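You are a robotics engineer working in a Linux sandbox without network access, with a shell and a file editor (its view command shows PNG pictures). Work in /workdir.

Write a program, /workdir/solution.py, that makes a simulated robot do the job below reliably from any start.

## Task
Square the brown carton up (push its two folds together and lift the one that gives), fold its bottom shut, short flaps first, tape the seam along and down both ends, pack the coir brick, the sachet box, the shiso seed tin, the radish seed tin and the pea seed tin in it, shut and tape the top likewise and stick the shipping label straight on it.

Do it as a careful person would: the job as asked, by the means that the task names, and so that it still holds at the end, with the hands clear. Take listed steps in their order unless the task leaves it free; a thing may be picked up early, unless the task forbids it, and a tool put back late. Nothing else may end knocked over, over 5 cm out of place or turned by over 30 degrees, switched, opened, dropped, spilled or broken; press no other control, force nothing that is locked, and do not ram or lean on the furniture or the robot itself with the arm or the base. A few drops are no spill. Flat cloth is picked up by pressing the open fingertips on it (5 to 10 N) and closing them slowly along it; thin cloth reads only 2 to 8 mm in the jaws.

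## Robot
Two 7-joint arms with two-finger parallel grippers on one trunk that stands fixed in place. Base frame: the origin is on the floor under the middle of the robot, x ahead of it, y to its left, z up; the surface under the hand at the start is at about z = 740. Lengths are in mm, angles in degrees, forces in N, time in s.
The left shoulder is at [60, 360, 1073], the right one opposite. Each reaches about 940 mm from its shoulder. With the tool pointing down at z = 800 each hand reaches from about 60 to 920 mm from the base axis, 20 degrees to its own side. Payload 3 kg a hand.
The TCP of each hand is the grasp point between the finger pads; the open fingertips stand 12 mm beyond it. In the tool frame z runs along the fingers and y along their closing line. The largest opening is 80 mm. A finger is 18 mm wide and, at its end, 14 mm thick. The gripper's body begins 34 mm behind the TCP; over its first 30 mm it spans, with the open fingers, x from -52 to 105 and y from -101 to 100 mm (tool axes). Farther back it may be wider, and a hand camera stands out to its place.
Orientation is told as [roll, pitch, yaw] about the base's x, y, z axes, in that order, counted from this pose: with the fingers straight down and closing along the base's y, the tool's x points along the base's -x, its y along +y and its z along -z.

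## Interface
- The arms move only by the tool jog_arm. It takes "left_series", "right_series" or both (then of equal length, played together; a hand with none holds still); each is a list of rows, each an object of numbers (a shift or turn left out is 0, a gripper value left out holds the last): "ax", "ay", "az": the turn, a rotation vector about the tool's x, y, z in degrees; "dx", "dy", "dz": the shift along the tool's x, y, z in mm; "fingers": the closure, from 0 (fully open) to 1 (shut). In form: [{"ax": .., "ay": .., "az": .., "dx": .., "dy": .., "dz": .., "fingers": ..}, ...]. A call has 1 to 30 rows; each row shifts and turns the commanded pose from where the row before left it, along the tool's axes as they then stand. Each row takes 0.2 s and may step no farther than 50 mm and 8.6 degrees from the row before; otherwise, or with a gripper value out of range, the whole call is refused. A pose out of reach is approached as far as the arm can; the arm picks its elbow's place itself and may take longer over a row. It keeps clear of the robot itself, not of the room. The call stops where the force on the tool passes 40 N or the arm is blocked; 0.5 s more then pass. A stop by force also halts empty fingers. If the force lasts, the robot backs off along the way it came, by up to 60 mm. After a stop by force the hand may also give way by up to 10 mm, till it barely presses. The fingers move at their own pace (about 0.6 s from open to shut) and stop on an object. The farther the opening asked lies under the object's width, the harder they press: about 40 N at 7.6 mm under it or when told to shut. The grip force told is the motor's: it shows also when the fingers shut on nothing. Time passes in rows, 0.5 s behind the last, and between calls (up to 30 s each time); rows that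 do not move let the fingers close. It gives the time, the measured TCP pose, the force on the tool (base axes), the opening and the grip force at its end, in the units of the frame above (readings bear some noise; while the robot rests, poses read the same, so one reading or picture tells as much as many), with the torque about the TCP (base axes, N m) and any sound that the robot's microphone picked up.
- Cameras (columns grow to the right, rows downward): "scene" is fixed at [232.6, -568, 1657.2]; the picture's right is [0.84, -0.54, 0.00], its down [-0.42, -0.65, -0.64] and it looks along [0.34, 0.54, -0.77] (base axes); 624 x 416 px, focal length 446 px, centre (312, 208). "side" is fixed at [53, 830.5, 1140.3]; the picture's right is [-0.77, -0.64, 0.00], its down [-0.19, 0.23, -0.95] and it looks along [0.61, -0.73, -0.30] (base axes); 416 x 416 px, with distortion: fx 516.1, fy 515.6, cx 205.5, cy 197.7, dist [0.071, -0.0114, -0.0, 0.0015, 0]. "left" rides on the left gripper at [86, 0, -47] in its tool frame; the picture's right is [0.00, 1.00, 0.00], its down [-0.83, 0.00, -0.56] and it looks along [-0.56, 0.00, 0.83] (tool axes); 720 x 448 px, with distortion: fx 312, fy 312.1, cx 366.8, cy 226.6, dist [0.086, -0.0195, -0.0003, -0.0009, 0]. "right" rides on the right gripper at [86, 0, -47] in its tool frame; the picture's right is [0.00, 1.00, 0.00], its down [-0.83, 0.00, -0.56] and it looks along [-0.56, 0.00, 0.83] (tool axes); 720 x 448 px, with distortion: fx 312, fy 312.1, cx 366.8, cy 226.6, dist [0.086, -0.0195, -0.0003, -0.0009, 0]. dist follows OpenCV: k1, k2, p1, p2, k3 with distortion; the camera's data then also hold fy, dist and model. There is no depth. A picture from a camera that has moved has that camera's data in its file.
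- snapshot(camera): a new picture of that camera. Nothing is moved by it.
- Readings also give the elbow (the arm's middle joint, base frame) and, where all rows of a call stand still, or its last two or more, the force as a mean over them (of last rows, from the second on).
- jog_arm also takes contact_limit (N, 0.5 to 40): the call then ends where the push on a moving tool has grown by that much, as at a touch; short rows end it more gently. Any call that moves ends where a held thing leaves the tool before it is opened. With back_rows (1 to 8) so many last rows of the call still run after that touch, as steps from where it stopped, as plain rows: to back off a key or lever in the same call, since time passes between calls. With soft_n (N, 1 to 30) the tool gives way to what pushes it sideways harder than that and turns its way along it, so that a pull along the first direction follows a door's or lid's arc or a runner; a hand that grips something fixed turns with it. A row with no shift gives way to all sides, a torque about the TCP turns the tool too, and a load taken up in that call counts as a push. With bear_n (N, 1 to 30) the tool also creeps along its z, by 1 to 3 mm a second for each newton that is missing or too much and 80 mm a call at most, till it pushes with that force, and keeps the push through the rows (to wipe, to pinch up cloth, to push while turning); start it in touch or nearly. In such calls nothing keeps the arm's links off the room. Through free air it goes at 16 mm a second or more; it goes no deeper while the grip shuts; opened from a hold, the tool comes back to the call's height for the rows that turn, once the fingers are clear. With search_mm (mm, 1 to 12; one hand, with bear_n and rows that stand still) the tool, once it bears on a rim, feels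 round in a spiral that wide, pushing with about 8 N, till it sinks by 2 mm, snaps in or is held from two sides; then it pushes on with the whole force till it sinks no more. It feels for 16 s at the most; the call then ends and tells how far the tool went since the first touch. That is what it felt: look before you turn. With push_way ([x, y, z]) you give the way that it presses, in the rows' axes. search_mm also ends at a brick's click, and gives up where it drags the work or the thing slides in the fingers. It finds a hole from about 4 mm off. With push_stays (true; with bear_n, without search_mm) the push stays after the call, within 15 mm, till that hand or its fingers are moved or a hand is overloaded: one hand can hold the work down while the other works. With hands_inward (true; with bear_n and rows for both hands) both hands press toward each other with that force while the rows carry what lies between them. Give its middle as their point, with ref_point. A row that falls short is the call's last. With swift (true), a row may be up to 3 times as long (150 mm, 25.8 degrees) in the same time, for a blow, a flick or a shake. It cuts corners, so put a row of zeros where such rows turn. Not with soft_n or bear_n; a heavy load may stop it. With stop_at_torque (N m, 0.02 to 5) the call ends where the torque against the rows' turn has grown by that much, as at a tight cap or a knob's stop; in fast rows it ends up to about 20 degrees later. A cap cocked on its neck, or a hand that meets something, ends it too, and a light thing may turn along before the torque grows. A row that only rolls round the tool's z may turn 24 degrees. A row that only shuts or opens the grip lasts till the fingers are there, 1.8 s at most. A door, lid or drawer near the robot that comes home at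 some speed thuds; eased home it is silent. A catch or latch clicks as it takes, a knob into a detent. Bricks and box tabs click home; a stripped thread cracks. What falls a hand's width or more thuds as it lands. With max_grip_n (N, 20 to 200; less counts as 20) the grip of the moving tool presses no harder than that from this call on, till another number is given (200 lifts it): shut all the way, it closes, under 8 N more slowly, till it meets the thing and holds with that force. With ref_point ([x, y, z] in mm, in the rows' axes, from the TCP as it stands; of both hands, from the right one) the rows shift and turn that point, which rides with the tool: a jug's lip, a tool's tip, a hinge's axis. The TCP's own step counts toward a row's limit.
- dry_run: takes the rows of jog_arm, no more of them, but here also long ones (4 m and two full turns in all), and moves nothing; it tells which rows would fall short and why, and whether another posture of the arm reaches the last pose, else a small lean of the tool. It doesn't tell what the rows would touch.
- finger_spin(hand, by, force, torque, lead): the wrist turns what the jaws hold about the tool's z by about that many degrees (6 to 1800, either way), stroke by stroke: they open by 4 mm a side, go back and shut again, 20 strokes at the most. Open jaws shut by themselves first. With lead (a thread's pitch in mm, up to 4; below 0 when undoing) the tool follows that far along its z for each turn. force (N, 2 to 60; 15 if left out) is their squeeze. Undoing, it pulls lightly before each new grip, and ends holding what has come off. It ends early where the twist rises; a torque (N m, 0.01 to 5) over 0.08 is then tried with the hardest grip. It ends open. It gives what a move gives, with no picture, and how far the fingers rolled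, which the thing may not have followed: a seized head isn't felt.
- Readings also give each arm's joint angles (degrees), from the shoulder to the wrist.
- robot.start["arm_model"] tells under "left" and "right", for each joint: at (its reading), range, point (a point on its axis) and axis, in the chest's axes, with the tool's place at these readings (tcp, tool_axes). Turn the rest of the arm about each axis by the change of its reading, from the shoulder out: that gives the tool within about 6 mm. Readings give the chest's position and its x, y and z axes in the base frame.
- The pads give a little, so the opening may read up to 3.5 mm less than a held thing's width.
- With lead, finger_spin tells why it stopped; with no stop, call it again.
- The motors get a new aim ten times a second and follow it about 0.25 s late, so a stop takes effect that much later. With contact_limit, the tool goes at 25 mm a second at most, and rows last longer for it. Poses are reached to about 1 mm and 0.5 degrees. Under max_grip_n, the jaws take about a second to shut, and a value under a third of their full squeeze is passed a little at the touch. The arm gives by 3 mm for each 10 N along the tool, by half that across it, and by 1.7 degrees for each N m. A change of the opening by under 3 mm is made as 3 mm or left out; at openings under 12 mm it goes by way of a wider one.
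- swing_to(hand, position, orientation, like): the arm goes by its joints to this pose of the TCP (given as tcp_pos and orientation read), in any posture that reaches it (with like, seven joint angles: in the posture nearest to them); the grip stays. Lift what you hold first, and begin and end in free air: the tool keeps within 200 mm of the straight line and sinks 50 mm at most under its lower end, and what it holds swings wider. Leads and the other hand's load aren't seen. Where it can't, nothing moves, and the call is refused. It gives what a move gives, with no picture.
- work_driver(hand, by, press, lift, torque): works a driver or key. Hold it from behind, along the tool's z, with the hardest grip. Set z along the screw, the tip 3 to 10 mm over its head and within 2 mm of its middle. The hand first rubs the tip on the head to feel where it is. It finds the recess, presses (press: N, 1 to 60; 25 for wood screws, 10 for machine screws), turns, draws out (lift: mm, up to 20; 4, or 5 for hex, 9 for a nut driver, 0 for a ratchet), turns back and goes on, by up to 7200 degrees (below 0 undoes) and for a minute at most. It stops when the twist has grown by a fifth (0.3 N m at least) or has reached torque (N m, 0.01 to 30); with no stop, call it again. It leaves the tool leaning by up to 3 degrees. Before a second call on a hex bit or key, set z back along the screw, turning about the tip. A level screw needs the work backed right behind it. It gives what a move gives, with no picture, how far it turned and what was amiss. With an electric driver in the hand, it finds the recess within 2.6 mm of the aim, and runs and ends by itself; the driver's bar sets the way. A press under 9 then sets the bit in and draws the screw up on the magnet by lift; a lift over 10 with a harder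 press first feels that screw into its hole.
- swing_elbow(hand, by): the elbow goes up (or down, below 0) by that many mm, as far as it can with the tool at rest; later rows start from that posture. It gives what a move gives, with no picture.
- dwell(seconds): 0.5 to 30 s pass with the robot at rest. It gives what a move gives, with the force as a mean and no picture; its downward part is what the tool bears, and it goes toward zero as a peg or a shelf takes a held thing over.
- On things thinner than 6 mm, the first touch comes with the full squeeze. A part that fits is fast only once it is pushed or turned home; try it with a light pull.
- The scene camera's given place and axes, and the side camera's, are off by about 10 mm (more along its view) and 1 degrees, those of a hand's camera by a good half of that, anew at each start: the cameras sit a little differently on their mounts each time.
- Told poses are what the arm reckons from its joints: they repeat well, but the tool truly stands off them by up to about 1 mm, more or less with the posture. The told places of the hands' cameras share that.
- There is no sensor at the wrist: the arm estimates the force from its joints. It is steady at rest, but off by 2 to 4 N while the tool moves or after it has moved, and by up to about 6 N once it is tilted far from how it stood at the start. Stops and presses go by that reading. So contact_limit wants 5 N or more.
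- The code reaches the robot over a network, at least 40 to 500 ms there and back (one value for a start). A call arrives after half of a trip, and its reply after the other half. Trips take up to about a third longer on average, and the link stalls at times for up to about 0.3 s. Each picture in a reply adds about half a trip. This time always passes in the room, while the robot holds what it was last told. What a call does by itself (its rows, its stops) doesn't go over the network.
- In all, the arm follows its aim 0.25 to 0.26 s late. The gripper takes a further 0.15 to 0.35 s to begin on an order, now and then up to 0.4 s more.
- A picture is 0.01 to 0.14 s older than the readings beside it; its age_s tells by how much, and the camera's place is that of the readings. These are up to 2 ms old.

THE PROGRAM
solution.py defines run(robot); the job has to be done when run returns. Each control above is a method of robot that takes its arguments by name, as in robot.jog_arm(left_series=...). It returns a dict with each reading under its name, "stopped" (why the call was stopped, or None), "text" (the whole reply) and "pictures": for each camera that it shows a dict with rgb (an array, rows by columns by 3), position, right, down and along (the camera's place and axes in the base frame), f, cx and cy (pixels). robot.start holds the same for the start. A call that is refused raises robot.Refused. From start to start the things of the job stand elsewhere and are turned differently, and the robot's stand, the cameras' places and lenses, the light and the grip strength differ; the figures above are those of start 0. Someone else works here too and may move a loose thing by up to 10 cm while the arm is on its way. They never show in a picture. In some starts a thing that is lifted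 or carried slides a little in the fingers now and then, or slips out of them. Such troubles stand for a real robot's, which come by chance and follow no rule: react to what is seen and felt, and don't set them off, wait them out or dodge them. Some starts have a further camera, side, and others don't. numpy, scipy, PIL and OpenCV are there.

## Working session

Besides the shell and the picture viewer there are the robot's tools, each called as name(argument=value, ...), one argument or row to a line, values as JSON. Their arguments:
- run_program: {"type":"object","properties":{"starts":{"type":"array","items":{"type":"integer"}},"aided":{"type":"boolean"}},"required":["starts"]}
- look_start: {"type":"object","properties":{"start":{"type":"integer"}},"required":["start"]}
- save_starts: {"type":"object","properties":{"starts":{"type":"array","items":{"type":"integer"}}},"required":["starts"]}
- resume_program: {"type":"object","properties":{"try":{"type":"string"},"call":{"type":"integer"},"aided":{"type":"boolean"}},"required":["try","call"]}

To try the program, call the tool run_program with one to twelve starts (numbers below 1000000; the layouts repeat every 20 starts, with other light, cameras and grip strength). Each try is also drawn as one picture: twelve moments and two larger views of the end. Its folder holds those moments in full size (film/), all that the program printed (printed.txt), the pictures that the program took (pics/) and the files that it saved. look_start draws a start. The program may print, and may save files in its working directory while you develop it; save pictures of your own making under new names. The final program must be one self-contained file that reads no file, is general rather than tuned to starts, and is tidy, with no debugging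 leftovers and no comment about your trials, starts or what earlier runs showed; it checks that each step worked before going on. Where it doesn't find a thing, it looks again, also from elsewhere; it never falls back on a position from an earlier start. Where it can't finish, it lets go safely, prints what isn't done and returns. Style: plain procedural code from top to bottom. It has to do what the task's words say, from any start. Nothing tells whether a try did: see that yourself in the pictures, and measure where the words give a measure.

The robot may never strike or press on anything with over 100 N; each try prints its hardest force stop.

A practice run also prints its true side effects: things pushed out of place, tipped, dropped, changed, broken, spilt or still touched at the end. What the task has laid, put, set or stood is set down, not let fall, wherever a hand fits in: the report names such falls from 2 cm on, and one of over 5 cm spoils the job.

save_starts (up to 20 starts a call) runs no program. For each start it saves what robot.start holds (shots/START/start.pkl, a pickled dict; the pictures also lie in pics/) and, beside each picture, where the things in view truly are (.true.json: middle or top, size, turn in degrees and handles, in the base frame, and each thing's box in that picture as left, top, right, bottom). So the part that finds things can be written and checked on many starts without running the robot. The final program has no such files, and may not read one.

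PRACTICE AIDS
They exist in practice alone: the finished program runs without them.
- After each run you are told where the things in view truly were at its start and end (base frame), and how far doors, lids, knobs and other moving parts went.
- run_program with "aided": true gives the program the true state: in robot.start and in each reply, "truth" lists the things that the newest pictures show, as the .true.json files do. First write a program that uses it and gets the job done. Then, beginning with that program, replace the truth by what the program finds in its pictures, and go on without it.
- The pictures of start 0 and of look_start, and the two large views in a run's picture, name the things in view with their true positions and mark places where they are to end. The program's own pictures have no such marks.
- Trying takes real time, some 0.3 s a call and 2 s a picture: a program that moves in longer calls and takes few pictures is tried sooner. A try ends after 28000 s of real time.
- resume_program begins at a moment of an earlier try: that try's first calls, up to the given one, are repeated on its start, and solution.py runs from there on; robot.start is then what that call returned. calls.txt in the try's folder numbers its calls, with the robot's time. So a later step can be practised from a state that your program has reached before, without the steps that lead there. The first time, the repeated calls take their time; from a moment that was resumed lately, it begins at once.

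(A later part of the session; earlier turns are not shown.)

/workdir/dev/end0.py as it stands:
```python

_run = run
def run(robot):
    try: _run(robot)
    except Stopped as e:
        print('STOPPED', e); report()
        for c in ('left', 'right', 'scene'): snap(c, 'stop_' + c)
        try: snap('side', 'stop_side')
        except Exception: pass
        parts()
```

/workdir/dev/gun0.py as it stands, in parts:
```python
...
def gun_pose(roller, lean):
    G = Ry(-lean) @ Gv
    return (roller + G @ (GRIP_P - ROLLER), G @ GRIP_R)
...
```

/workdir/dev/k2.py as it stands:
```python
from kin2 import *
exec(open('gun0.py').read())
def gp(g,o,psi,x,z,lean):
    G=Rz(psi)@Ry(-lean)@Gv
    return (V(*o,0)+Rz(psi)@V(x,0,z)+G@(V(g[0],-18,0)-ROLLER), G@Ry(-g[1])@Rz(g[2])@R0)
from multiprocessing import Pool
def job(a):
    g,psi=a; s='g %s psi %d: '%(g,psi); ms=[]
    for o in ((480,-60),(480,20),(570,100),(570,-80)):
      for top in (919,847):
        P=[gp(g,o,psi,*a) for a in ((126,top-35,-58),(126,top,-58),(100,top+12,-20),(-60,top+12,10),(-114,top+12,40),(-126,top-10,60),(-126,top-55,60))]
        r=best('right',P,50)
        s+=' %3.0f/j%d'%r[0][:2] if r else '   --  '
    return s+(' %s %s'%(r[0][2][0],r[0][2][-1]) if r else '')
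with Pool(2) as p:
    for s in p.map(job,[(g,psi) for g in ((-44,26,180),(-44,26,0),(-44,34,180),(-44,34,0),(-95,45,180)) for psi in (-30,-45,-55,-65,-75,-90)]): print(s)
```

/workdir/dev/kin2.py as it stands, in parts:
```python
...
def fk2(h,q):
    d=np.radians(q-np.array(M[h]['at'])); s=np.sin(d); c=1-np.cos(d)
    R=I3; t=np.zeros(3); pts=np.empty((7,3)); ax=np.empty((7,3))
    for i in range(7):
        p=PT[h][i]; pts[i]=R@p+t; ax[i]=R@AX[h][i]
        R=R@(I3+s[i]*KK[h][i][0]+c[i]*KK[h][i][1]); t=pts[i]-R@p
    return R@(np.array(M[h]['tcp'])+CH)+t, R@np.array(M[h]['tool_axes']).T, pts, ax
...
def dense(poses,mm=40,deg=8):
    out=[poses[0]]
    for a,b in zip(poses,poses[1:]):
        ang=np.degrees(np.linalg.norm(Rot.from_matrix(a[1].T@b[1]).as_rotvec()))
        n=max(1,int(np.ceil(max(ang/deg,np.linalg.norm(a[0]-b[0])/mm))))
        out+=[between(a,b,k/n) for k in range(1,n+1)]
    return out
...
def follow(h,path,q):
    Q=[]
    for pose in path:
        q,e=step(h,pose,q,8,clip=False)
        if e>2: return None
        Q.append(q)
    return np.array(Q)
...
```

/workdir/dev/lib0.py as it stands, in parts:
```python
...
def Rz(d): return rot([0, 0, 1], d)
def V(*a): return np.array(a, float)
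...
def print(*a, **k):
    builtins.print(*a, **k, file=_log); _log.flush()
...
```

```bash
cd /workdir/dev; cat > k3.py <<'EOF'
from kin2 import *
exec(open('gun0.py').read())
def gp(o,psi,x,z,lean):
    p,R=gun_pose(V(x,0,z),lean); return (V(*o,0)+Rz(psi)@p, Rz(psi)@R)
for o,top,q in (((560,20),919,[-25,34,40,92,66,47,-63]),((480,-60),847,[-38,25,40,112,75,54,-79])):
    q=np.array(q,float); cur=gp(o,-38,126,top+60,-45)
    for a in ((126,top-45,-45),(126,top,-45),(100,top+12,-10),(-60,top+12,10),(-114,top+12,30),(-126,top-10,48)):
        nx=gp(o,-38,*a); q=follow('right',dense([cur,nx],10,2),q)[-1]; cur=nx; print(a,q,fk2('right',q)[2][3])
EOF
python3 k3.py; sed -i 's/for o in ((480,-60),(480,20),(570,100),(570,-80))/for o in ((480,-40),(480,-100),(600,10),(560,-40),(560,-110))/; s/for g in .* for psi in .*\]): print/for g in ((-44,26,180),(-44,34,0),(-95,45,180),(-125,55,180)) for psi in (-35,-45,-55,-65,-75)]): print/' k2.py; OMP_NUM_THREADS=1 python3 k2.py
```

```text
(126, 874, -45) [-25.  43.  39.  93.  69.  44. -73.] [ 319. -422. 1262.]
(126, 919, -45) [-25.  38.  40.  93.  68.  45. -69.] [ 305. -417. 1281.]
(100, 931, -10) [-26.  13.  51. 113.  85.  24. -98.] [ 198. -355. 1369.]
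(-60, 931, 10) [ -21.   -3.   68.  118.  145.    2. -154.] [ 103. -294. 1390.]
(-114, 931, 30) [ -36.  -32.   89.  117.  173.   -0. -171.] [ -24. -196. 1343.]
(-126, 909, 48) [ -36.  -58.   94.  114.  181.   -3. -170.] [-110. -133. 1235.]
(126, 802, -45) [-35.  38.  37. 111.  75.  50. -89.] [ 289. -460. 1283.]
(126, 847, -45) [-36.  32.  39. 112.  75.  51. -85.] [ 270. -451. 1306.]
(100, 859, -10) [ -36.   -2.   50.  134.  102.   40. -116.] [ 133. -336. 1390.]
(-60, 859, 10) [ -17.  -36.   64.  149.  139.   28. -126.] [ -68. -244. 1350.]
(-114, 859, 30) [ -14.  -55.   83.  144.  157.   12. -131.] [-167. -218. 1260.]
(-126, 837, 48) [ -16.  -74.   98.  135.  165.    1. -132.] [-213. -197. 1148.]
g (-44, 26, 180) psi -35:    2/j0  -8/j0   9/j2   2/j2  -7/j0  -7/j0   2/j0  -1/j2   3/j2  -9/j5 [-154.  -71.  126.   79.  125.  105.  -65.] [ -16. -100.  112.  141.  173.   14. -125.]
g (-44, 26, 180) psi -45:   -7/j0 -15/j0   9/j2  -8/j0 -10/j0  -9/j0  -9/j0 -10/j0  -3/j0  -5/j0 [-152.  -61.  129.   95.  123.  100.  -71.] [ -30.  -95.  109.  126.  164.    1. -121.]
g (-44, 26, 180) psi -55:    3/j6   4/j6  -1/j2 -15/j0  -9/j5  -2/j6  -4/j6  -2/j0  -6/j6  -9/j0 [-151.  -52.  130.  110.  123.   94.  -76.] [ -45.  -89.  109.  110.  163.  -14. -126.]
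g (-44, 26, 180) psi -65:   19/j2   7/j0   7/j6   4/j0  13/j6   9/j2   8/j6  10/j0  -7/j6 -22/j2 [ 52.  74. -71. 126. 152. 110. -62.] [144. 121. -78. 121.  78.  27. -17.]
g (-44, 26, 180) psi -75:    4/j7 -12/j2   4/j3   6/j5   5/j2 -91/j7   7/j2 -17/j2  13/j7   7/j0 [ -86.   91.   64.  112. -143.  -13.   99.] [  17.   51.   55.  112. -123.   97.   72.]
g (-44, 34, 0) psi -35:    6/j2 -12/j7   5/j4   9/j2   --     --   -66/j7 -73/j5 -17/j7 -68/j5 [  6.  61. -23.  69.  92.  92. 114.] [ 26.   8.  40. 153. 228.  62. -84.]
g (-44, 34, 0) psi -45:   -9/j5 -20/j0  -4/j0 -11/j0   --    -6/j0  -6/j0  -2/j0   1/j7  -7/j0 [ 31.  70. -61.  90. 125. 109. 115.] [153.  97. -65. 134. 108.   4. 120.]
g (-44, 34, 0) psi -55:   -5/j0  -5/j0   9/j0  -6/j6 -30/j6 -20/j5 -11/j0 -42/j5  -4/j6   1/j6 [-152.  -55.  129.  105.  116.   98.  107.] [-57. -69. 128. 110. 119. -31.  85.]
g (-44, 34, 0) psi -65:    5/j6   7/j6  -0/j0 -19/j6 -59/j7 -63/j7 -25/j5   4/j6 -19/j6 -30/j5 [-51.  39.  39. 117.  83.  47.  95.] [-64. -92. 100.  81. 194. -39.  22.]
g (-44, 34, 0) psi -75:   13/j0  11/j0   8/j2  10/j0   8/j5   7/j2  15/j6  13/j0  -7/j0   6/j6 [ -75.   76.   54.  108. -129.  -26.  -83.] [  23.   49.   50.  106. -112.   97. -109.]
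g (-95, 45, 180) psi -35:   24/j4   9/j0  15/j4  11/j4   --     --    22/j0   6/j1   --     --  
g (-95, 45, 180) psi -45:    7/j0   7/j0  21/j4  11/j2  29/j0  28/j0  30/j0  24/j1  28/j4  18/j2 [ 129.  -81. -112.   71.   -0.   65.  -33.] [  16.   26.   62.  136. -106.   82.   75.]
g (-95, 45, 180) psi -55:   -2/j0  -2/j0  20/j0   7/j0  18/j0  17/j0  23/j0  20/j0  32/j4  18/j2 [ 112.  -81. -107.   94.   -6.   49.  -28.] [ 52.  24.  23. 121. -91.  74.  73.]
g (-95, 45, 180) psi -65:  -12/j0  -6/j2  14/j0   9/j0  19/j0  19/j0  16/j0  15/j0  32/j4  27/j4 [ 104.  -64. -113.  112.   20.   36.  -44.] [-61. -50. 122. 110. -42.  45.  53.]
g (-95, 45, 180) psi -75:   -9/j2 -15/j0   8/j0   5/j0   --     --    24/j0  24/j0  30/j4  25/j4 [  92.  -61. -108.  127.   30.   24.  -51.] [-67. -65. 117.  94. -19.  53.  40.]
g (-125, 55, 180) psi -35:   10/j0  10/j0  23/j4  17/j4   --     --     --     --     --     --  
g (-125, 55, 180) psi -45:   -7/j2 -13/j0  14/j0  14/j0   --     --    12/j0  12/j0  14/j1   9/j2 [-30.  90.  75.  27. -13.  96. -30.] [-64. -20. 140. 128. -71.  58.  66.]
g (-125, 55, 180) psi -55:  -11/j2 -14/j3   3/j0   3/j0  -1/j0  -3/j0   2/j0  -3/j0  29/j0  24/j0 [ 128.  -65. -126.   77.   17.   69.  -38.] [ 60.  27.  17. 112. -77.  79.  65.]
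g (-125, 55, 180) psi -65:   -7/j2 -21/j2  -7/j0  -9/j2   6/j0   6/j0   1/j0  -2/j0  22/j0  19/j0 [ -7.  40. -19.  95.  75.  85. -64.] [ 40.  45.  44.  93. -88. 100.  63.]
g (-125, 55, 180) psi -75:   -9/j3 -20/j0  -2/j0  -6/j0   --     --     --    13/j0  32/j0  30/j0 [ -1.  30. -28. 113.  82.  81. -69.] [ 46.  56.  38.  72. -87. 105.  57.]
```

```bash
cd /workdir/dev; ls; cat mk.sh; cat lib0.py
```

```text
cl0.py
e1.py
e10.py
e11.py
e12.py
e13.py
e14.py
e15.py
e16.py
e17.py
e18.py
e19.py
e2.py
e20.py
e21.py
e22.py
e23.py
e24.py
e25.py
e26.py
e27.py
e28.py
e29.py
e3.py
e30.py
e31.py
e4.py
e5.py
e6.py
e7.py
e8.py
e9.py
end0.py
fl0.py
gun0.py
k1.py
k2.py
k3.py
kin.py
kin2.py
last.sh
lay.py
lib0.py
mk.sh
mont.py
sq0.py
top.py
top2.py
v1.py
v2.py
v3.py
vis.py
#!/bin/bash
cd /workdir/dev; cat "$@" end0.py > /workdir/solution.py; python3 -m py_compile /workdir/solution.py && echo ok
import numpy as np, cv2, pickle, json
from scipy.spatial.transform import Rotation as Rot
np.set_printoptions(precision=1, suppress=True, linewidth=200)
R0 = np.diag([-1., 1., -1.])
HANDS = ('left', 'right')
S = {}

class Stopped(Exception): pass
def rot(axis, deg):
    a = np.array(axis, float)
    return Rot.from_rotvec(a / np.linalg.norm(a) * np.radians(deg)).as_matrix()
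def Rx(d): return rot([1, 0, 0], d)
def Ry(d): return rot([0, 1, 0], d)
def Rz(d): return rot([0, 0, 1], d)
def V(*a): return np.array(a, float)
def unit(v): return np.array(v, float) / np.linalg.norm(v)
def ori2R(o): return Rot.from_euler('xyz', o, degrees=True).as_matrix() @ R0
def R2ori(R): return Rot.from_matrix(R @ R0).as_euler('xyz', degrees=True)
def frame(z, y=None, x=None):
    z = unit(z)
    if y is not None:
        y = unit(np.array(y, float) - z * np.dot(y, z)); x = np.cross(y, z)
    else:
        x = unit(np.array(x, float) - z * np.dot(x, z)); y = np.cross(z, x)
    return np.column_stack([x, y, z])

def init(robot):
    S['robot'] = robot; S['r'] = robot.start; S['n'] = 0; S['truth'] = {}
    note(robot.start); sync()
def sync(*hs):
    for h in hs or HANDS: S['cmd', h] = (pos(h), ori(h))
def cmd(h): return S['cmd', h]
def note(r):
    if 'left_tcp_pos' in r: S['r'] = r
    for t in r.get('truth', []) or []:
        S['truth'][t['name']] = t
    return r
def pos(h): return np.array(S['r'][h + '_tcp_pos'], float)
def ori(h): return ori2R(S['r'][h + '_orientation'])
def force(h): return np.array(S['r'][h + '_force'], float)
def width(h): return S['r'][h + '_gripper_width']
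def report(tag=''):
    r = S['r']
    print('[%s] t=%.1f stop=%s' % (tag, r['clock'], r['stopped']))
    for h in HANDS:
        print('   ', h[0], pos(h), np.array(r[h + '_orientation']), 'F', force(h), 'T', r[h + '_torque'], 'w', width(h), 'g', r[h + '_grasp_force'], 'q', np.round(r[h + '_joint angles']))
    extra = [l for l in r['text'].split('\n') if not l.startswith(('left_', 'right_', 'clock', 'chest'))]
    if extra: print('    ', extra)

def steps_for(a, b, mm, deg):
    ang = np.degrees(np.linalg.norm(Rot.from_matrix(a[1].T @ b[1]).as_rotvec()))
    return max(1, int(np.ceil(max(np.linalg.norm(b[0] - a[0]) / mm, ang / deg))))
def between(a, b, t):
    return (a[0] + (b[0] - a[0]) * t, a[1] @ Rot.from_rotvec(Rot.from_matrix(a[1].T @ b[1]).as_rotvec() * t).as_matrix())
def row(a, b):
    d = a[1].T @ (b[0] - a[0]); w = np.degrees(Rot.from_matrix(a[1].T @ b[1]).as_rotvec())
    return dict(dx=float(d[0]), dy=float(d[1]), dz=float(d[2]), ax=float(w[0]), ay=float(w[1]), az=float(w[2]))

def move(left=None, right=None, mm=40, deg=8, lf=None, rf=None, **kw):
    """left/right: a pose (p, R) or a list of them (equal length for both hands)."""
    ways = {h: ([w] if isinstance(w, tuple) else w) for h, w in (('left', left), ('right', right)) if w is not None}
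    cur = {h: cmd(h) for h in ways}
    rows = {h: [] for h in ways}
    for i in range(len(next(iter(ways.values())))):
        nxt = {h: (np.array(ways[h][i][0], float) if ways[h][i][0] is not None else cur[h][0], ways[h][i][1] if ways[h][i][1] is not None else cur[h][1]) for h in ways}
        n = max(steps_for(cur[h], nxt[h], mm, deg) for h in ways)
        for h in ways:
            for k in range(n):
                rows[h].append(row(between(cur[h], nxt[h], k / n), between(cur[h], nxt[h], (k + 1) / n)))
        cur = nxt
    for h, f in (('left', lf), ('right', rf)):
        if f is not None and h in rows: rows[h][0]['fingers'] = f
    n = len(next(iter(rows.values())))
    for i in range(0, n, 30):
        r = note(S['robot'].jog_arm(**{h + '_series': rows[h][i:i + 30] for h in rows}, **kw))
        if r['stopped']: break
    if r['stopped']:
        sync()
        if 'contact_limit' not in kw and not S.get('go_on'): raise Stopped(r['stopped'])
    else:
        for h in ways: S['cmd', h] = cur[h]
    return r
def shift(left=None, right=None, **kw):
    return move(**{h: (cmd(h)[0] + d, None) for h, d in (('left', left), ('right', right)) if d is not None}, **kw)
def go(h, p=None, R=None, f=None, **kw):
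    return move(**{h: (p, R), h[0] + 'f': f}, **kw)
def grip(left=None, right=None, **kw):
    a = {h + '_series': [dict(fingers=f)] for h, f in (('left', left), ('right', right)) if f is not None}
    return note(S['robot'].jog_arm(**a, **kw))
def snap(cam, name=None):
    r = note(S['robot'].snapshot(camera=cam))
    p = r['pictures'][cam]
    if cam in HANDS: p['tool'] = (pos(cam), ori(cam)); p['hand'] = cam; p['width'] = width(cam)
    p['truth'] = r.get('truth')
    if name:
        cv2.imwrite(name + '.png', p['rgb'][:, :, ::-1])
        pickle.dump(p, open(name + '.pkl', 'wb'))
    return p
def cam_pose(cam_pos, target, up=None, x=None):
    """tool pose which puts the hand camera at cam_pos looking at target; 'x' is the rough way of the tool's x."""
    along = unit(np.array(target, float) - cam_pos)
    down = -np.array(x, float); down = unit(down - along * down.dot(along))
    right = np.cross(down, along)
    C = np.column_stack([right, down, along])
    Ct = np.column_stack([[0, 1, 0], unit([-0.827, 0, -0.562]), unit([-0.562, 0, 0.827])])
    R = C @ Ct.T
    return (np.array(cam_pos, float) - R @ V(86, 0, -47), R)

def truth(tag='', cam=None, name=None):
    if cam: snap(cam, name)
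    out = []
    for t in S['r'].get('truth', []):
        n = t['name']
        if 'now' in t: out.append('%s=%.0f' % (n.replace('brown carton ', ''), t['now']))
        elif n in ('brown carton', 'red tape gun', 'shipping label') or 'tape' in n: out.append('%s %s yaw %s tilt %s' % (n, t.get('centre'), t.get('yaw'), t.get('tilt')))
    print('  TRUTH', tag, '; '.join(out))
def brief(tag='', hands=HANDS):
    r = S['r']
    print('[%s] t=%.1f %s' % (tag, r['clock'], r['stopped'] or ''), ' | '.join('%s %s %s F%s T%s w%.1f g%.0f' % (h[0], pos(h), np.array(r[h + '_orientation']), force(h), np.round(np.array(r[h + '_torque']), 2).tolist(), width(h), r[h + '_grasp_force']) for h in hands))
    extra = [l for l in r['text'].split('\n') if not l.startswith(('left_', 'right_', 'clock', 'chest', 'left joints', 'right joints'))]
    if extra: print('    ', extra)

import builtins
_log = open('log.txt', 'w')
def print(*a, **k):
    builtins.print(*a, **k, file=_log); _log.flush()
def T(name):
    return S['truth'].get(name) or S['truth'].get('brown carton ' + name)
def tr(tag=''):
    c = T('brown carton')
    walls = [(n[13:-5], t['now']) for n, t in S['truth'].items() if n.endswith('wall') and any(x['name'] == n for x in S['r'].get('truth', []))]
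    flaps = ' '.join('%s%s=%.0f' % (n.split()[2][:2], n.split()[3][0].upper(), t['now']) for n, t in sorted(S['truth'].items()) if n.endswith('flap') and any(x['name'] == n for x in S['r'].get('truth', [])) and abs(t['now']) > 1)
    print('%s t=%.0f c=%s yaw %s tilt %s %s %s | FL%s FR%s %s' % (tag, S['r']['clock'], c['centre'], c['yaw'], c['tilt'], walls[:1], flaps, force('left'), force('right'), (S['r']['stopped'] or '')[:400]))
def gun_rel():
    g = T('red tape gun')
    print('  gun', g['centre'], g['yaw'], g['tilt'], 'in tool', ori('right').T @ (np.array(g['centre']) - pos('right')), {k: v for k, v in g.items() if k not in ('name', 'centre', 'size', 'yaw', 'tilt', 'box', 'foot_top_z')})
def names():
    print([t['name'] for t in S['r'].get('truth', []) if 'carton' not in t['name']])
def wait(n=1):
    return note(S['robot'].jog_arm(left_series=[{}] * n, right_series=[{}] * n))
def place(R, on_tool, at):
    return (np.array(at, float) - R @ np.array(on_tool, float), R)
def cosd(a): return np.cos(np.radians(a))
def sind(a): return np.sin(np.radians(a))
def parts():
    for t in S['r'].get('truth', []):
        if 'carton' in t['name']: print('   ', t['name'][13:], {k: v for k, v in t.items() if k in ('centre', 'top', 'yaw', 'tilt', 'now', 'pivot', 'axis', 'size')})
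def dry(left=None, right=None):
    a = {}
    for h, w in (('left', left), ('right', right)):
        if w is None: continue
        w = [cmd(h)] + ([w] if isinstance(w, tuple) else list(w))
        a[h + '_series'] = [row(p, q) for p, q in zip(w, w[1:])]
    print('DRY', S['robot'].dry_run(**a)['text'])
def swing(h, pose, like=None):
    a = dict(like=[float(x) for x in like]) if like is not None else {}
    r = note(S['robot'].swing_to(hand=h, position=[float(x) for x in pose[0]], orientation=[float(x) for x in R2ori(pose[1])], **a))
    sync(h)
    if r['stopped']: raise Stopped(r['stopped'])
    return r
```

```bash
cd /workdir/dev; for f in sq0.py e15.py cl0.py e16.py fl0.py e17.py e20.py e19.py; do echo "#### $f"; cat $f; done
```

```text
#### sq0.py
def frames():
    global C, o, W
    c = T('brown carton')
    C = Rz(c['yaw'] + 90); o = V(c['centre'][0], c['centre'][1], 740)
    W = lambda x, y, z: o + C @ V(x, y, z)
def folds(phi, psi, by, bz, tl, tr_, sq):
    e = 3 * sind((phi + psi) / 2) - 1
    A = W(0, by + 220 * cosd(phi) + e - sq, bz + 220 * sind(phi))
    D = W(0, by - 150 * cosd(psi) - e + sq, bz + 150 * sind(psi))
    return place(C @ Rx(tl) @ Rz(-90) @ R0, V(-9, 0, 5), A), place(C @ Rx(tr_) @ Rz(90) @ R0, V(-9, 0, 5), D)
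def opening(th):
    phi = np.interp(th, [2, 12, 25, 45, 135], [2, 11, 20, 30, 85]); psi = th - phi + np.interp(th, [2, 12], [0, 0])
    by = -110 + np.interp(th, [20, 60], [0, 125])
    bz = np.interp(th, [2, 12, 25], [8, 8, 16])
    sq = np.interp(th, [0, 6, 12, 20, 30, 45], [11, 11, 7, 4, 3, 2])
    return folds(phi, psi, by, bz, min(np.interp(th, [20, 70], [0, 12]), 44 - psi), max(-3, phi - 44), sq)
def both(poses, **kw):
    return move(left=[p[0] for p in poses], right=[p[1] for p in poses], **kw)
#### e15.py
def run(robot):
    init(robot); frames()
    both([folds(0.5, 0.5, -110, 150, 0, -3, -8)], lf=0.4, rf=0.4)
    both([folds(0.5, 0.5, -110, 8, 0, -3, -8)], mm=25)
    snap('scene')
    both([folds(0.5, 0.5, -110, 8, 0, -3, 11)], mm=3); tr('pushed')
    last = 2
    for th in (6, 12, 20, 30, 45, 60, 75, 90, 105, 120, 135):
        a = np.linspace(last, th, 4)[1:]; last = th
        both([opening(t) for t in a], mm=8); tr('th %d' % th)
        if th in (90, 135): snap('side', 'side%d' % th); snap('scene')
    report()
    for phi, psi, bz in ((84, 40, 14), (82, 30, 12), (80, 20, 9), (78, 10, 6)):
        both([folds(phi, psi, 15, bz, min(15, 44 - psi), phi - 45, 0)], mm=6); tr('back %d' % (phi + psi))
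    snap('side', 'side2'); snap('scene')
    shift(left=C @ V(0, 30, 10), mm=5); tr('left away')
    shift(left=C @ V(0, 60, 60), right=C @ V(0, -10, 10)); shift(right=C @ V(0, -100, 150)); tr('free')
    move(right=cam_pose(W(-280, -260, 200), W(0, -60, 100), x=[0, 0, 1])); snap('right', 'r0'); tr(); parts()
#### cl0.py
def clampR(h, roll, tilt=0):
    s = 1 if h == 'left' else -1
    return Ry(roll) @ frame(V(0, -s * cosd(tilt), -sind(tilt)), x=V(0, 0, -1))
def clamp(c, roll, gap, tilt=0, C=np.eye(3)):
    """both hands' poses with fingertips gap mm outside the long walls."""
    return [place(C @ clampR(h, roll, tilt), V(0, 0, 12), c + C @ V(0, s * (78.5 + gap), 0)) for h, s in (('left', 1), ('right', -1))]
def both(poses, **kw):
    return move(left=[p[0] for p in poses], right=[p[1] for p in poses], **kw)
#### e16.py
def run(robot):
    init(robot); snap('scene'); tr('start'); report()
    c = V(559, 103, 900)
    both([clamp(c + V(0, 0, 60), 90, 50)], lf=0.2, rf=0.2); report('pre')
    both([clamp(c, 90, 20)]); snap('side', 's0'); tr('near')
    both([clamp(c, 90, -2.5)], mm=4); wait(3); tr('clamped'); brief()
    both([clamp(c + V(0, 0, 80), 90, -2.5)], mm=15); wait(3); tr('lifted'); snap('side', 's1')
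    c2 = V(559 + 45, 90, 865)
    both([clamp(c + V(0, 0, 80) + (c2 - c - V(0, 0, 40)) * t, 90 + 90 * t, -2.5) for t in np.linspace(0, 1, 7)[1:]], mm=15, deg=5); wait(3); tr('tipped'); snap('side', 's2'); report(); parts()
    both([clamp(c2 + V(0, 0, 10), 180, -2.5)], mm=10); tr('low')
    both([clamp(c2 + V(0, 0, 0), 180, -2.5)], mm=3); wait(3); tr('down')
    both([clamp(c2, 180, 30)], mm=5); tr('open'); snap('side', 's3'); snap('left', 'l3'); parts()
#### fl0.py
def carton():
    """centre of the standing carton at table level, and its frame."""
    t = T('brown carton'); a = (t['yaw'] + 90) % 180 - 90
    C = Rz(a); w = T('back wall') or t
    p = V(t['centre'][0], t['centre'][1], 0)
    side = np.sign((C.T @ (p - V(*T('inside')['top'][:2], 0)))[1])
    return p - C @ V(0, side * 77, 0), C
def fl(tag=''):
    seen = {x['name'] for x in S['r'].get('truth', [])}
    c = T('brown carton')
    flaps = ' '.join('%s%s=%.0f' % (n.split()[2][:2], n.split()[3][0].upper(), t['now']) for n, t in sorted(S['truth'].items()) if n.endswith('flap') and abs(t['now']) > 1 and n in seen)
    walls = [t['now'] for n, t in S['truth'].items() if n.endswith('wall') and n in seen]
    extra = [l for l in S['r']['text'].split('\n') if not l.startswith(('left_', 'right_', 'clock', 'chest', 'left joints', 'right joints'))]
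    print('%s t=%.0f c=%s yaw %s tilt %s %s %s | FL%s FR%s %s %s' % (tag, S['r']['clock'], c['centre'], c['yaw'], c['tilt'], walls[:1], flaps, force('left'), force('right'), (S['r']['stopped'] or '')[:300], extra or ''))
def on_flap(pivot, inward, a, r, R, w=0.0):
    """pose whose closed fingertips touch the outer face of a flap folded by a, r from its hinge."""
    u = inward * sind(a) + V(0, 0, cosd(a)); n = -inward * cosd(a) + V(0, 0, sind(a))
    reach = 9 * abs(R[:, 0] @ n) + (14 + w / 2) * abs(R[:, 1] @ n)
    return place(R, V(0, 0, 12), pivot + r * u + (1.75 + reach) * n)
def push_flap(pivot, inward, a, r, lean):
    """pose of a hand, camera outward and leaning outward, whose finger holds a flap at angle a."""
    R = frame(inward * sind(lean) - V(0, 0, cosd(lean)), x=-inward)
    if a >= lean: return on_flap(pivot, inward, a, r, R)
    edge = pivot + 75 * (inward * sind(a) + V(0, 0, cosd(a)))
    return place(R, V(-9 - 1.75, 0, 12 - (75 - r)), edge)
#### e17.py
def run(robot):
    init(robot); snap('scene'); fl('start')
    o = V(556, 91, 0)
    shift(left=V(0, 60, 60), right=V(0, -60, 60), lf=1, rf=1)
    RL = Rz(-90) @ R0; RR = Rz(90) @ R0
    print(RL[:, 0])
    def splay(a, r, tilt=0):
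        out = []
        for h, s, R in (('left', 1, RL), ('right', -1, RR)):
            out.append(place(Rx(-s * tilt) @ R, V(9, 0, 12), o + V(0, s * (75 + r * sind(a)), 917 + r * cosd(a))))
        return out
    P = splay(-3, 120)
    both([[(p + V(0, s * 100, 0), R) for (p, R), s in zip(P, (1, -1))], P]); report('above')
    both([splay(-5, 60)], mm=10); snap('side', 's0'); snap('left'); fl('in'); brief()
    last = -5
    for a in (15, 30, 45, 60, 75, 90):
        both([splay(t, 60) for t in np.linspace(last, a, 4)[1:]], mm=6); wait(2); last = a; fl('out %d' % a)
    snap('side', 's1'); snap('left')
    both([splay(t, 60) for t in np.linspace(90, 15, 6)[1:]], mm=10); fl('back'); snap('left'); fl()
    robot.dwell(seconds=10); snap('side', 's2'); fl('later')
    shift(left=V(0, 60, 100), right=V(0, -60, 100)); snap('side', 's3'); fl('free')
#### e20.py
def run(robot):
    init(robot); snap('scene'); fl('start')
    o = V(555, 90, 0)
    def short(a, r, up=0):
        lean = np.interp(a, [130, 160], [22, 14])
        RL = Ry(lean) @ Rz(-179.9) @ R0; RR = Ry(-lean) @ R0
        return [on_flap(o + V(112, 0, 913 + up), V(-1, 0, 0), a, r, RL), on_flap(o + V(-112, 0, 913 + up), V(1, 0, 0), a, r, RR)]
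    rad = lambda a: np.interp(a, [100, 150], [42, 35])
    def way(a, b): return [short(t, rad(t)) for t in np.linspace(a, b, 2 + int(abs(a - b) / 10))[1:]]
    def arc(a, b, **kw): both(way(a, b), **kw)
    both([short(70, 45)], mm=15); snap('left'); report()
    last = 70
    for top in (140, 150, 160):
        arc(last, top, mm=6); wait(2); fl('%d' % top); report(); arc(top, 70, mm=8); wait(2); fl('back')
    shift(left=V(0, 0, 100), right=V(0, 0, 100)); snap('side', 's3'); snap('left', 'l2'); fl('free')
#### e19.py
def run(robot):
    init(robot); snap('scene'); fl('start')
    o = V(555, 90, 0)
    def long(a, d=V(0, 0, 0)):
        r = np.interp(a, [30, 90], [60, 42]); lean = np.interp(a, [-50, 60], [0, 30])
        return [push_flap(o + V(0, s * 77, 917) + d * V(1, s, 1), V(0, -s, 0), a, r, lean) for s in (1, -1)]
    shift(left=V(0, 150, 30), right=V(0, -150, 30))
    both([long(-50, V(0, 12, 90))]); report('above')
    both([long(-50, V(0, 12, 0))], mm=15); snap('side', 's0'); snap('left'); fl('in')
    last = -50
    for a in (-25, 0, 15, 30, 45, 60, 75, 90):
        both([long(t) for t in np.linspace(last, a, 4)[1:]], mm=6); wait(2); last = a; fl('in %d' % a)
        if S['r']['stopped']: break
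    snap('side', 's1'); snap('left', 'l0'); fl(); report()
    both([long(t) for t in np.linspace(90, 15, 6)[1:]], mm=10); fl('back'); snap('left', 'l1'); fl()
    shift(left=V(0, 60, 100), right=V(0, -60, 100)); snap('side', 's3'); snap('left', 'l2'); fl('free')
```

```bash
cd /workdir/dev; for f in gun0.py e21.py e28.py e29.py kin2.py k2.py end0.py; do echo "#### $f"; cat $f; done
```

```text
#### gun0.py
GX, LEAN = -62, 26
GRIP_R = Ry(-LEAN) @ Rz(180) @ R0     # tool axes in the gun's frame
GRIP_P = V(GX, -18, 0)
ROLLER = V(141, -50, 0)
Gv = np.column_stack([V(0, 0, -1), V(1, 0, 0), V(0, -1, 0)])
def gun_pose(roller, lean):
    G = Ry(-lean) @ Gv
    return (roller + G @ (GRIP_P - ROLLER), G @ GRIP_R)
def roller_now():
    G = ori('right') @ GRIP_R.T
    return pos('right') + G @ (ROLLER - GRIP_P)
def gb(tag):
    r = S['r']
    extra = [l for l in r['text'].split('\n') if not l.startswith(('left_', 'right_', 'clock', 'chest', 'left joints', 'right joints'))]
    g = T('red tape gun')
    print(tag, 't=%.0f' % r['clock'], 'roller', roller_now(), 'F', force('right'), 'T', np.round(r['right_torque'], 2).tolist(), 'gun', g and ori('right').T @ (np.array(g['centre']) - pos('right')), r['stopped'] or '', extra or '')
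def seam_way(s, top, press):
    """roller centre (x, z) at path length s: s<0 on the far wall, then round the edge, along the top, round and down the near wall."""
    r = 12 - press; L = 113.75; q = np.pi * 6
    if s < 0: return L + r, top + s
    if s < q: a = s / q * 90; return L + r * cosd(a), top + r * sind(a)
    s -= q
    if s < 2 * L: return L - s, top + r
    s -= 2 * L
    if s < q: a = s / q * 90; return -L - r * sind(a), top + r * cosd(a)
    return -L - r, top - (s - q)
#### e21.py
def run(robot):
    init(robot); snap('scene'); fl('start')
    o = V(554, 90, 0)
    G = Rz(10); g = V(605, -250, 769)
    h = g + G @ GRIP_P
    RL = Ry(-20) @ R0
    move(right=(h + V(0, 0, 200), G @ Rz(90) @ R0), left=place(RL, V(0, 0, 12), o + V(-75, 0, 1000)), rf=0.4, lf=0.2)
    go('right', h + V(0, 0, 120), G @ GRIP_R)
    go('right', h + V(0, 0, 20), mm=20)
    go('right', h, mm=5, contact_limit=6)
    grip(right=1); wait(2); snap('right', 'g0'); gun_rel()
    go('right', h + V(0, 0, 30), mm=10)
    go('right', h + V(-60, 0, 250), mm=25); gun_rel()
    move(right=gun_pose(o + V(150, -250, 960), 0), mm=30, deg=6); wait(3); report('upright'); snap('right'); gun_rel()
    snap('left')
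    move(left=place(RL, V(9, 0, 12), o + V(-75, 0, 965)), mm=10); fl('touch')
    for z in (940, 925, 919, 916, 913):
        move(left=place(RL, V(9, 0, 12), o + V(-75, 0, z)), mm=4); wait(2); fl('z %d' % z); brief('', ['left'])
    move(right=[gun_pose(o + V(150, 0, 960), 0), gun_pose(o + V(140, 0, 865), 0)], mm=20); wait(2); report('at wall'); snap('side', 's0'); snap('right', 'r0'); snap('scene', 'c0')
#### e28.py
def run(robot):
    init(robot); snap('side'); fl('start')
    o = V(554, 90, 0); top = 918.75
    def at(s, press, lean=0):
        x, z = seam_way(s, top, press); return gun_pose(o + V(x, 0, z), lean)
    move(right=at(-50, -10, -42), mm=10, deg=4); gb('near')
    for s, p, l in ((-50, 3, -42), (-50, 7, -42), (-50, 10, -42), (-30, 10, -42), (-8, 10, -42), (5, 7, -35), (12, 5, -25), (19, 3, -15), (35, 3, 0), (60, 4, 0)):
        move(right=at(s, p, l), mm=8, deg=3); gb('s %d p %d' % (s, p))
    fl()
    shift(left=V(-20, 0, 60), mm=10); fl('left off')
    move(left=cam_pose(o + V(130, 260, 1000), o + V(90, 0, 920), x=[0, 0, 1]))
    move(left=cam_pose(o + V(200, 170, 1000), o + V(110, 0, 900), x=[0, 0, 1])); snap('left', 'l0')
#### e29.py
def gp(o,psi,x,z,lean):
    p,R=gun_pose(V(x,0,z),lean); return (V(*o,0)+Rz(psi)@p, Rz(psi)@R)
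def extra():
    return [l[:230] for l in S['r']['text'].split('\n') if not l.startswith(('left_', 'right_', 'clock', 'chest', 'left joints', 'right joints'))] or ''
def run(robot):
    init(robot)
    shift(left=V(0,0,100)); go('left', V(500,600,1100), R0)
    go('right', cmd('right')[0]+V(-100,0,100))
    for psi,o,top,like in ((-38,(560,20),919,[-30,42,40,95,68,55,-72]),(-38,(480,-60),847,[-30,42,40,95,68,55,-72]),(-38,(480,40),847,[-30,42,40,95,68,55,-72]),(-38,(600,110),847,[-30,42,40,95,68,55,-72]),(-38,(570,-80),847,[-30,42,40,95,68,55,-72])):
        print('==',psi,o,top)
        try: swing('right', gp(o,psi,126,top+60,-45), like)
        except robot.Refused as e: print(e); continue
        print('swung', np.round(S['r']['right_joint angles']))
        for a in ((126,top-45,-45),(126,top,-45),(100,top+12,-10),(-60,top+12,10),(-114,top+12,30),(-126,top-10,48),(-126,top-55,48),(-126,top-55,30),(-126,top+60,30),(0,top+60,0),(126,top+60,-30)):
            t=S['r']['clock']; move(right=gp(o,psi,*a),mm=20,deg=5)
            print(a, 'dt %.1f'%(S['r']['clock']-t), np.round(S['r']['right_joint angles']), np.round(S['r']['right_elbow']), 'err', pos('right')-cmd('right')[0], extra())
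            if extra(): sync()
#### kin2.py
from kin import *
import kin
AX={h:np.array([np.array(a)/np.linalg.norm(a) for a in M[h]['axis']]) for h in HANDS}
PT={h:np.array(M[h]['point'],float)+CH for h in HANDS}
def skew(a): return np.array([[0,-a[2],a[1]],[a[2],0,-a[0]],[-a[1],a[0],0]])
KK={h:[(skew(a),skew(a)@skew(a)) for a in AX[h]] for h in HANDS}
I3=np.eye(3)
def fk2(h,q):
    d=np.radians(q-np.array(M[h]['at'])); s=np.sin(d); c=1-np.cos(d)
    R=I3; t=np.zeros(3); pts=np.empty((7,3)); ax=np.empty((7,3))
    for i in range(7):
        p=PT[h][i]; pts[i]=R@p+t; ax[i]=R@AX[h][i]
        R=R@(I3+s[i]*KK[h][i][0]+c[i]*KK[h][i][1]); t=pts[i]-R@p
    return R@(np.array(M[h]['tcp'])+CH)+t, R@np.array(M[h]['tool_axes']).T, pts, ax
def jac(h,q,pose):
    p,R,pts,ax=fk2(h,q)
    E=pose[1]@R.T
    w=cv2.Rodrigues(E)[0].ravel()
    e=np.concatenate([(pose[0]-p)/300,w])
    r=(p-pts)/300
    J=np.vstack([ax[:,1]*r[:,2]-ax[:,2]*r[:,1],ax[:,2]*r[:,0]-ax[:,0]*r[:,2],ax[:,0]*r[:,1]-ax[:,1]*r[:,0],ax.T])
    return e,J
def step(h,pose,q,it=6,clip=True):
    for k in range(it):
        e,J=jac(h,q,pose)
        if abs(e).max()<1e-3: break
        q=q+np.degrees(np.clip(J.T@np.linalg.solve(J@J.T+1e-3*np.eye(6),e),-.4,.4))
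        if clip: q=np.clip(q,RNG[:,0],RNG[:,1])
    return q,np.linalg.norm(e)*300
def margin(q): return np.minimum(q-RNG[:,0],RNG[:,1]-q)
def dense(poses,mm=40,deg=8):
    out=[poses[0]]
    for a,b in zip(poses,poses[1:]):
        ang=np.degrees(np.linalg.norm(Rot.from_matrix(a[1].T@b[1]).as_rotvec()))
        n=max(1,int(np.ceil(max(ang/deg,np.linalg.norm(a[0]-b[0])/mm))))
        out+=[between(a,b,k/n) for k in range(1,n+1)]
    return out
def postures(h,pose,n=60,seed=0):
    rg=np.random.default_rng(seed); out=[]
    for k in range(n):
        q=RNG[:,0]+(RNG[:,1]-RNG[:,0])*rg.uniform(.1,.9,7)
        q,e=step(h,pose,q,40)
        if e<1 and margin(q).min()>3 and all(abs(q-o).max()>15 for o in out): out.append(q)
    return out
def follow(h,path,q):
    Q=[]
    for pose in path:
        q,e=step(h,pose,q,8,clip=False)
        if e>2: return None
        Q.append(q)
    return np.array(Q)
def best(h,poses,n=60,top=1,low=950):
    path=dense(poses); res=[]
    for q in postures(h,path[0],n):
        Q=follow(h,path,q)
        if Q is None: continue
        m=np.array([margin(x) for x in Q]).min(0)
        el=min(fk2(h,x)[2][3][2] for x in Q[::3])
        res.append((min(m.min(),(el-low)/3),int(m.argmin())+1,Q,abs(np.diff(Q,axis=0)).max()))
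    res.sort(key=lambda r:-r[0])
    return res[:top]
def clear(h,q):
    p,R,pts,ax=fk2(h,q)
    P=np.vstack([pts[1]+(pts[3]-pts[1])*t for t in (.5,1)]+[pts[3]+(pts[4]-pts[3])*t for t in (.25,.5,.75,1)]+[pts[6],p-R[:,2]*110])
    s=1 if h=='right' else -1
    mast=np.hypot(P[:,0]+150,P[:,1])-25-85
    col=np.linalg.norm(P-np.column_stack([P[:,0]*0+60,P[:,0]*0+360*s,np.minimum(P[:,2],1100)]),axis=1)-120-75
    table=P[:,2]-790-60
    return min(mast.min(),col.min(),table.min())
def best(h,poses,n=60,top=1):
    path=dense(poses); res=[]
    for q in postures(h,path[0],n):
        Q=follow(h,path,q)
        if Q is None: continue
        m=np.array([margin(x) for x in Q]).min(0)
        cl=min(clear(h,x) for x in Q[::2].tolist()+[Q[-1]]) if m.min()>-5 else 0
        res.append((min(m.min(),cl/2),int(m.argmin())+1 if m.min()<cl/2 else 0,Q,abs(np.diff(Q,axis=0)).max()))
    res.sort(key=lambda r:-r[0])
    return res[:top]
#### k2.py
from kin2 import *
exec(open('gun0.py').read())
def gp(g,o,psi,x,z,lean):
    G=Rz(psi)@Ry(-lean)@Gv
    return (V(*o,0)+Rz(psi)@V(x,0,z)+G@(V(g[0],-18,0)-ROLLER), G@Ry(-g[1])@Rz(g[2])@R0)
from multiprocessing import Pool
def job(a):
    g,psi=a; s='g %s psi %d: '%(g,psi); ms=[]
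    for o in ((480,-40),(480,-100),(600,10),(560,-40),(560,-110)):
      for top in (919,847):
        P=[gp(g,o,psi,*a) for a in ((126,top-35,-58),(126,top,-58),(100,top+12,-20),(-60,top+12,10),(-114,top+12,40),(-126,top-10,60),(-126,top-55,60))]
        r=best('right',P,50)
        s+=' %3.0f/j%d'%r[0][:2] if r else '   --  '
    return s+(' %s %s'%(r[0][2][0],r[0][2][-1]) if r else '')
with Pool(2) as p:
    for s in p.map(job,[(g,psi) for g in ((-44,26,180),(-44,34,0),(-95,45,180),(-125,55,180)) for psi in (-35,-45,-55,-65,-75)]): print(s)
#### end0.py

_run = run
def run(robot):
    try: _run(robot)
    except Stopped as e:
        print('STOPPED', e); report()
        for c in ('left', 'right', 'scene'): snap(c, 'stop_' + c)
        try: snap('side', 'stop_side')
        except Exception: pass
        parts()
```

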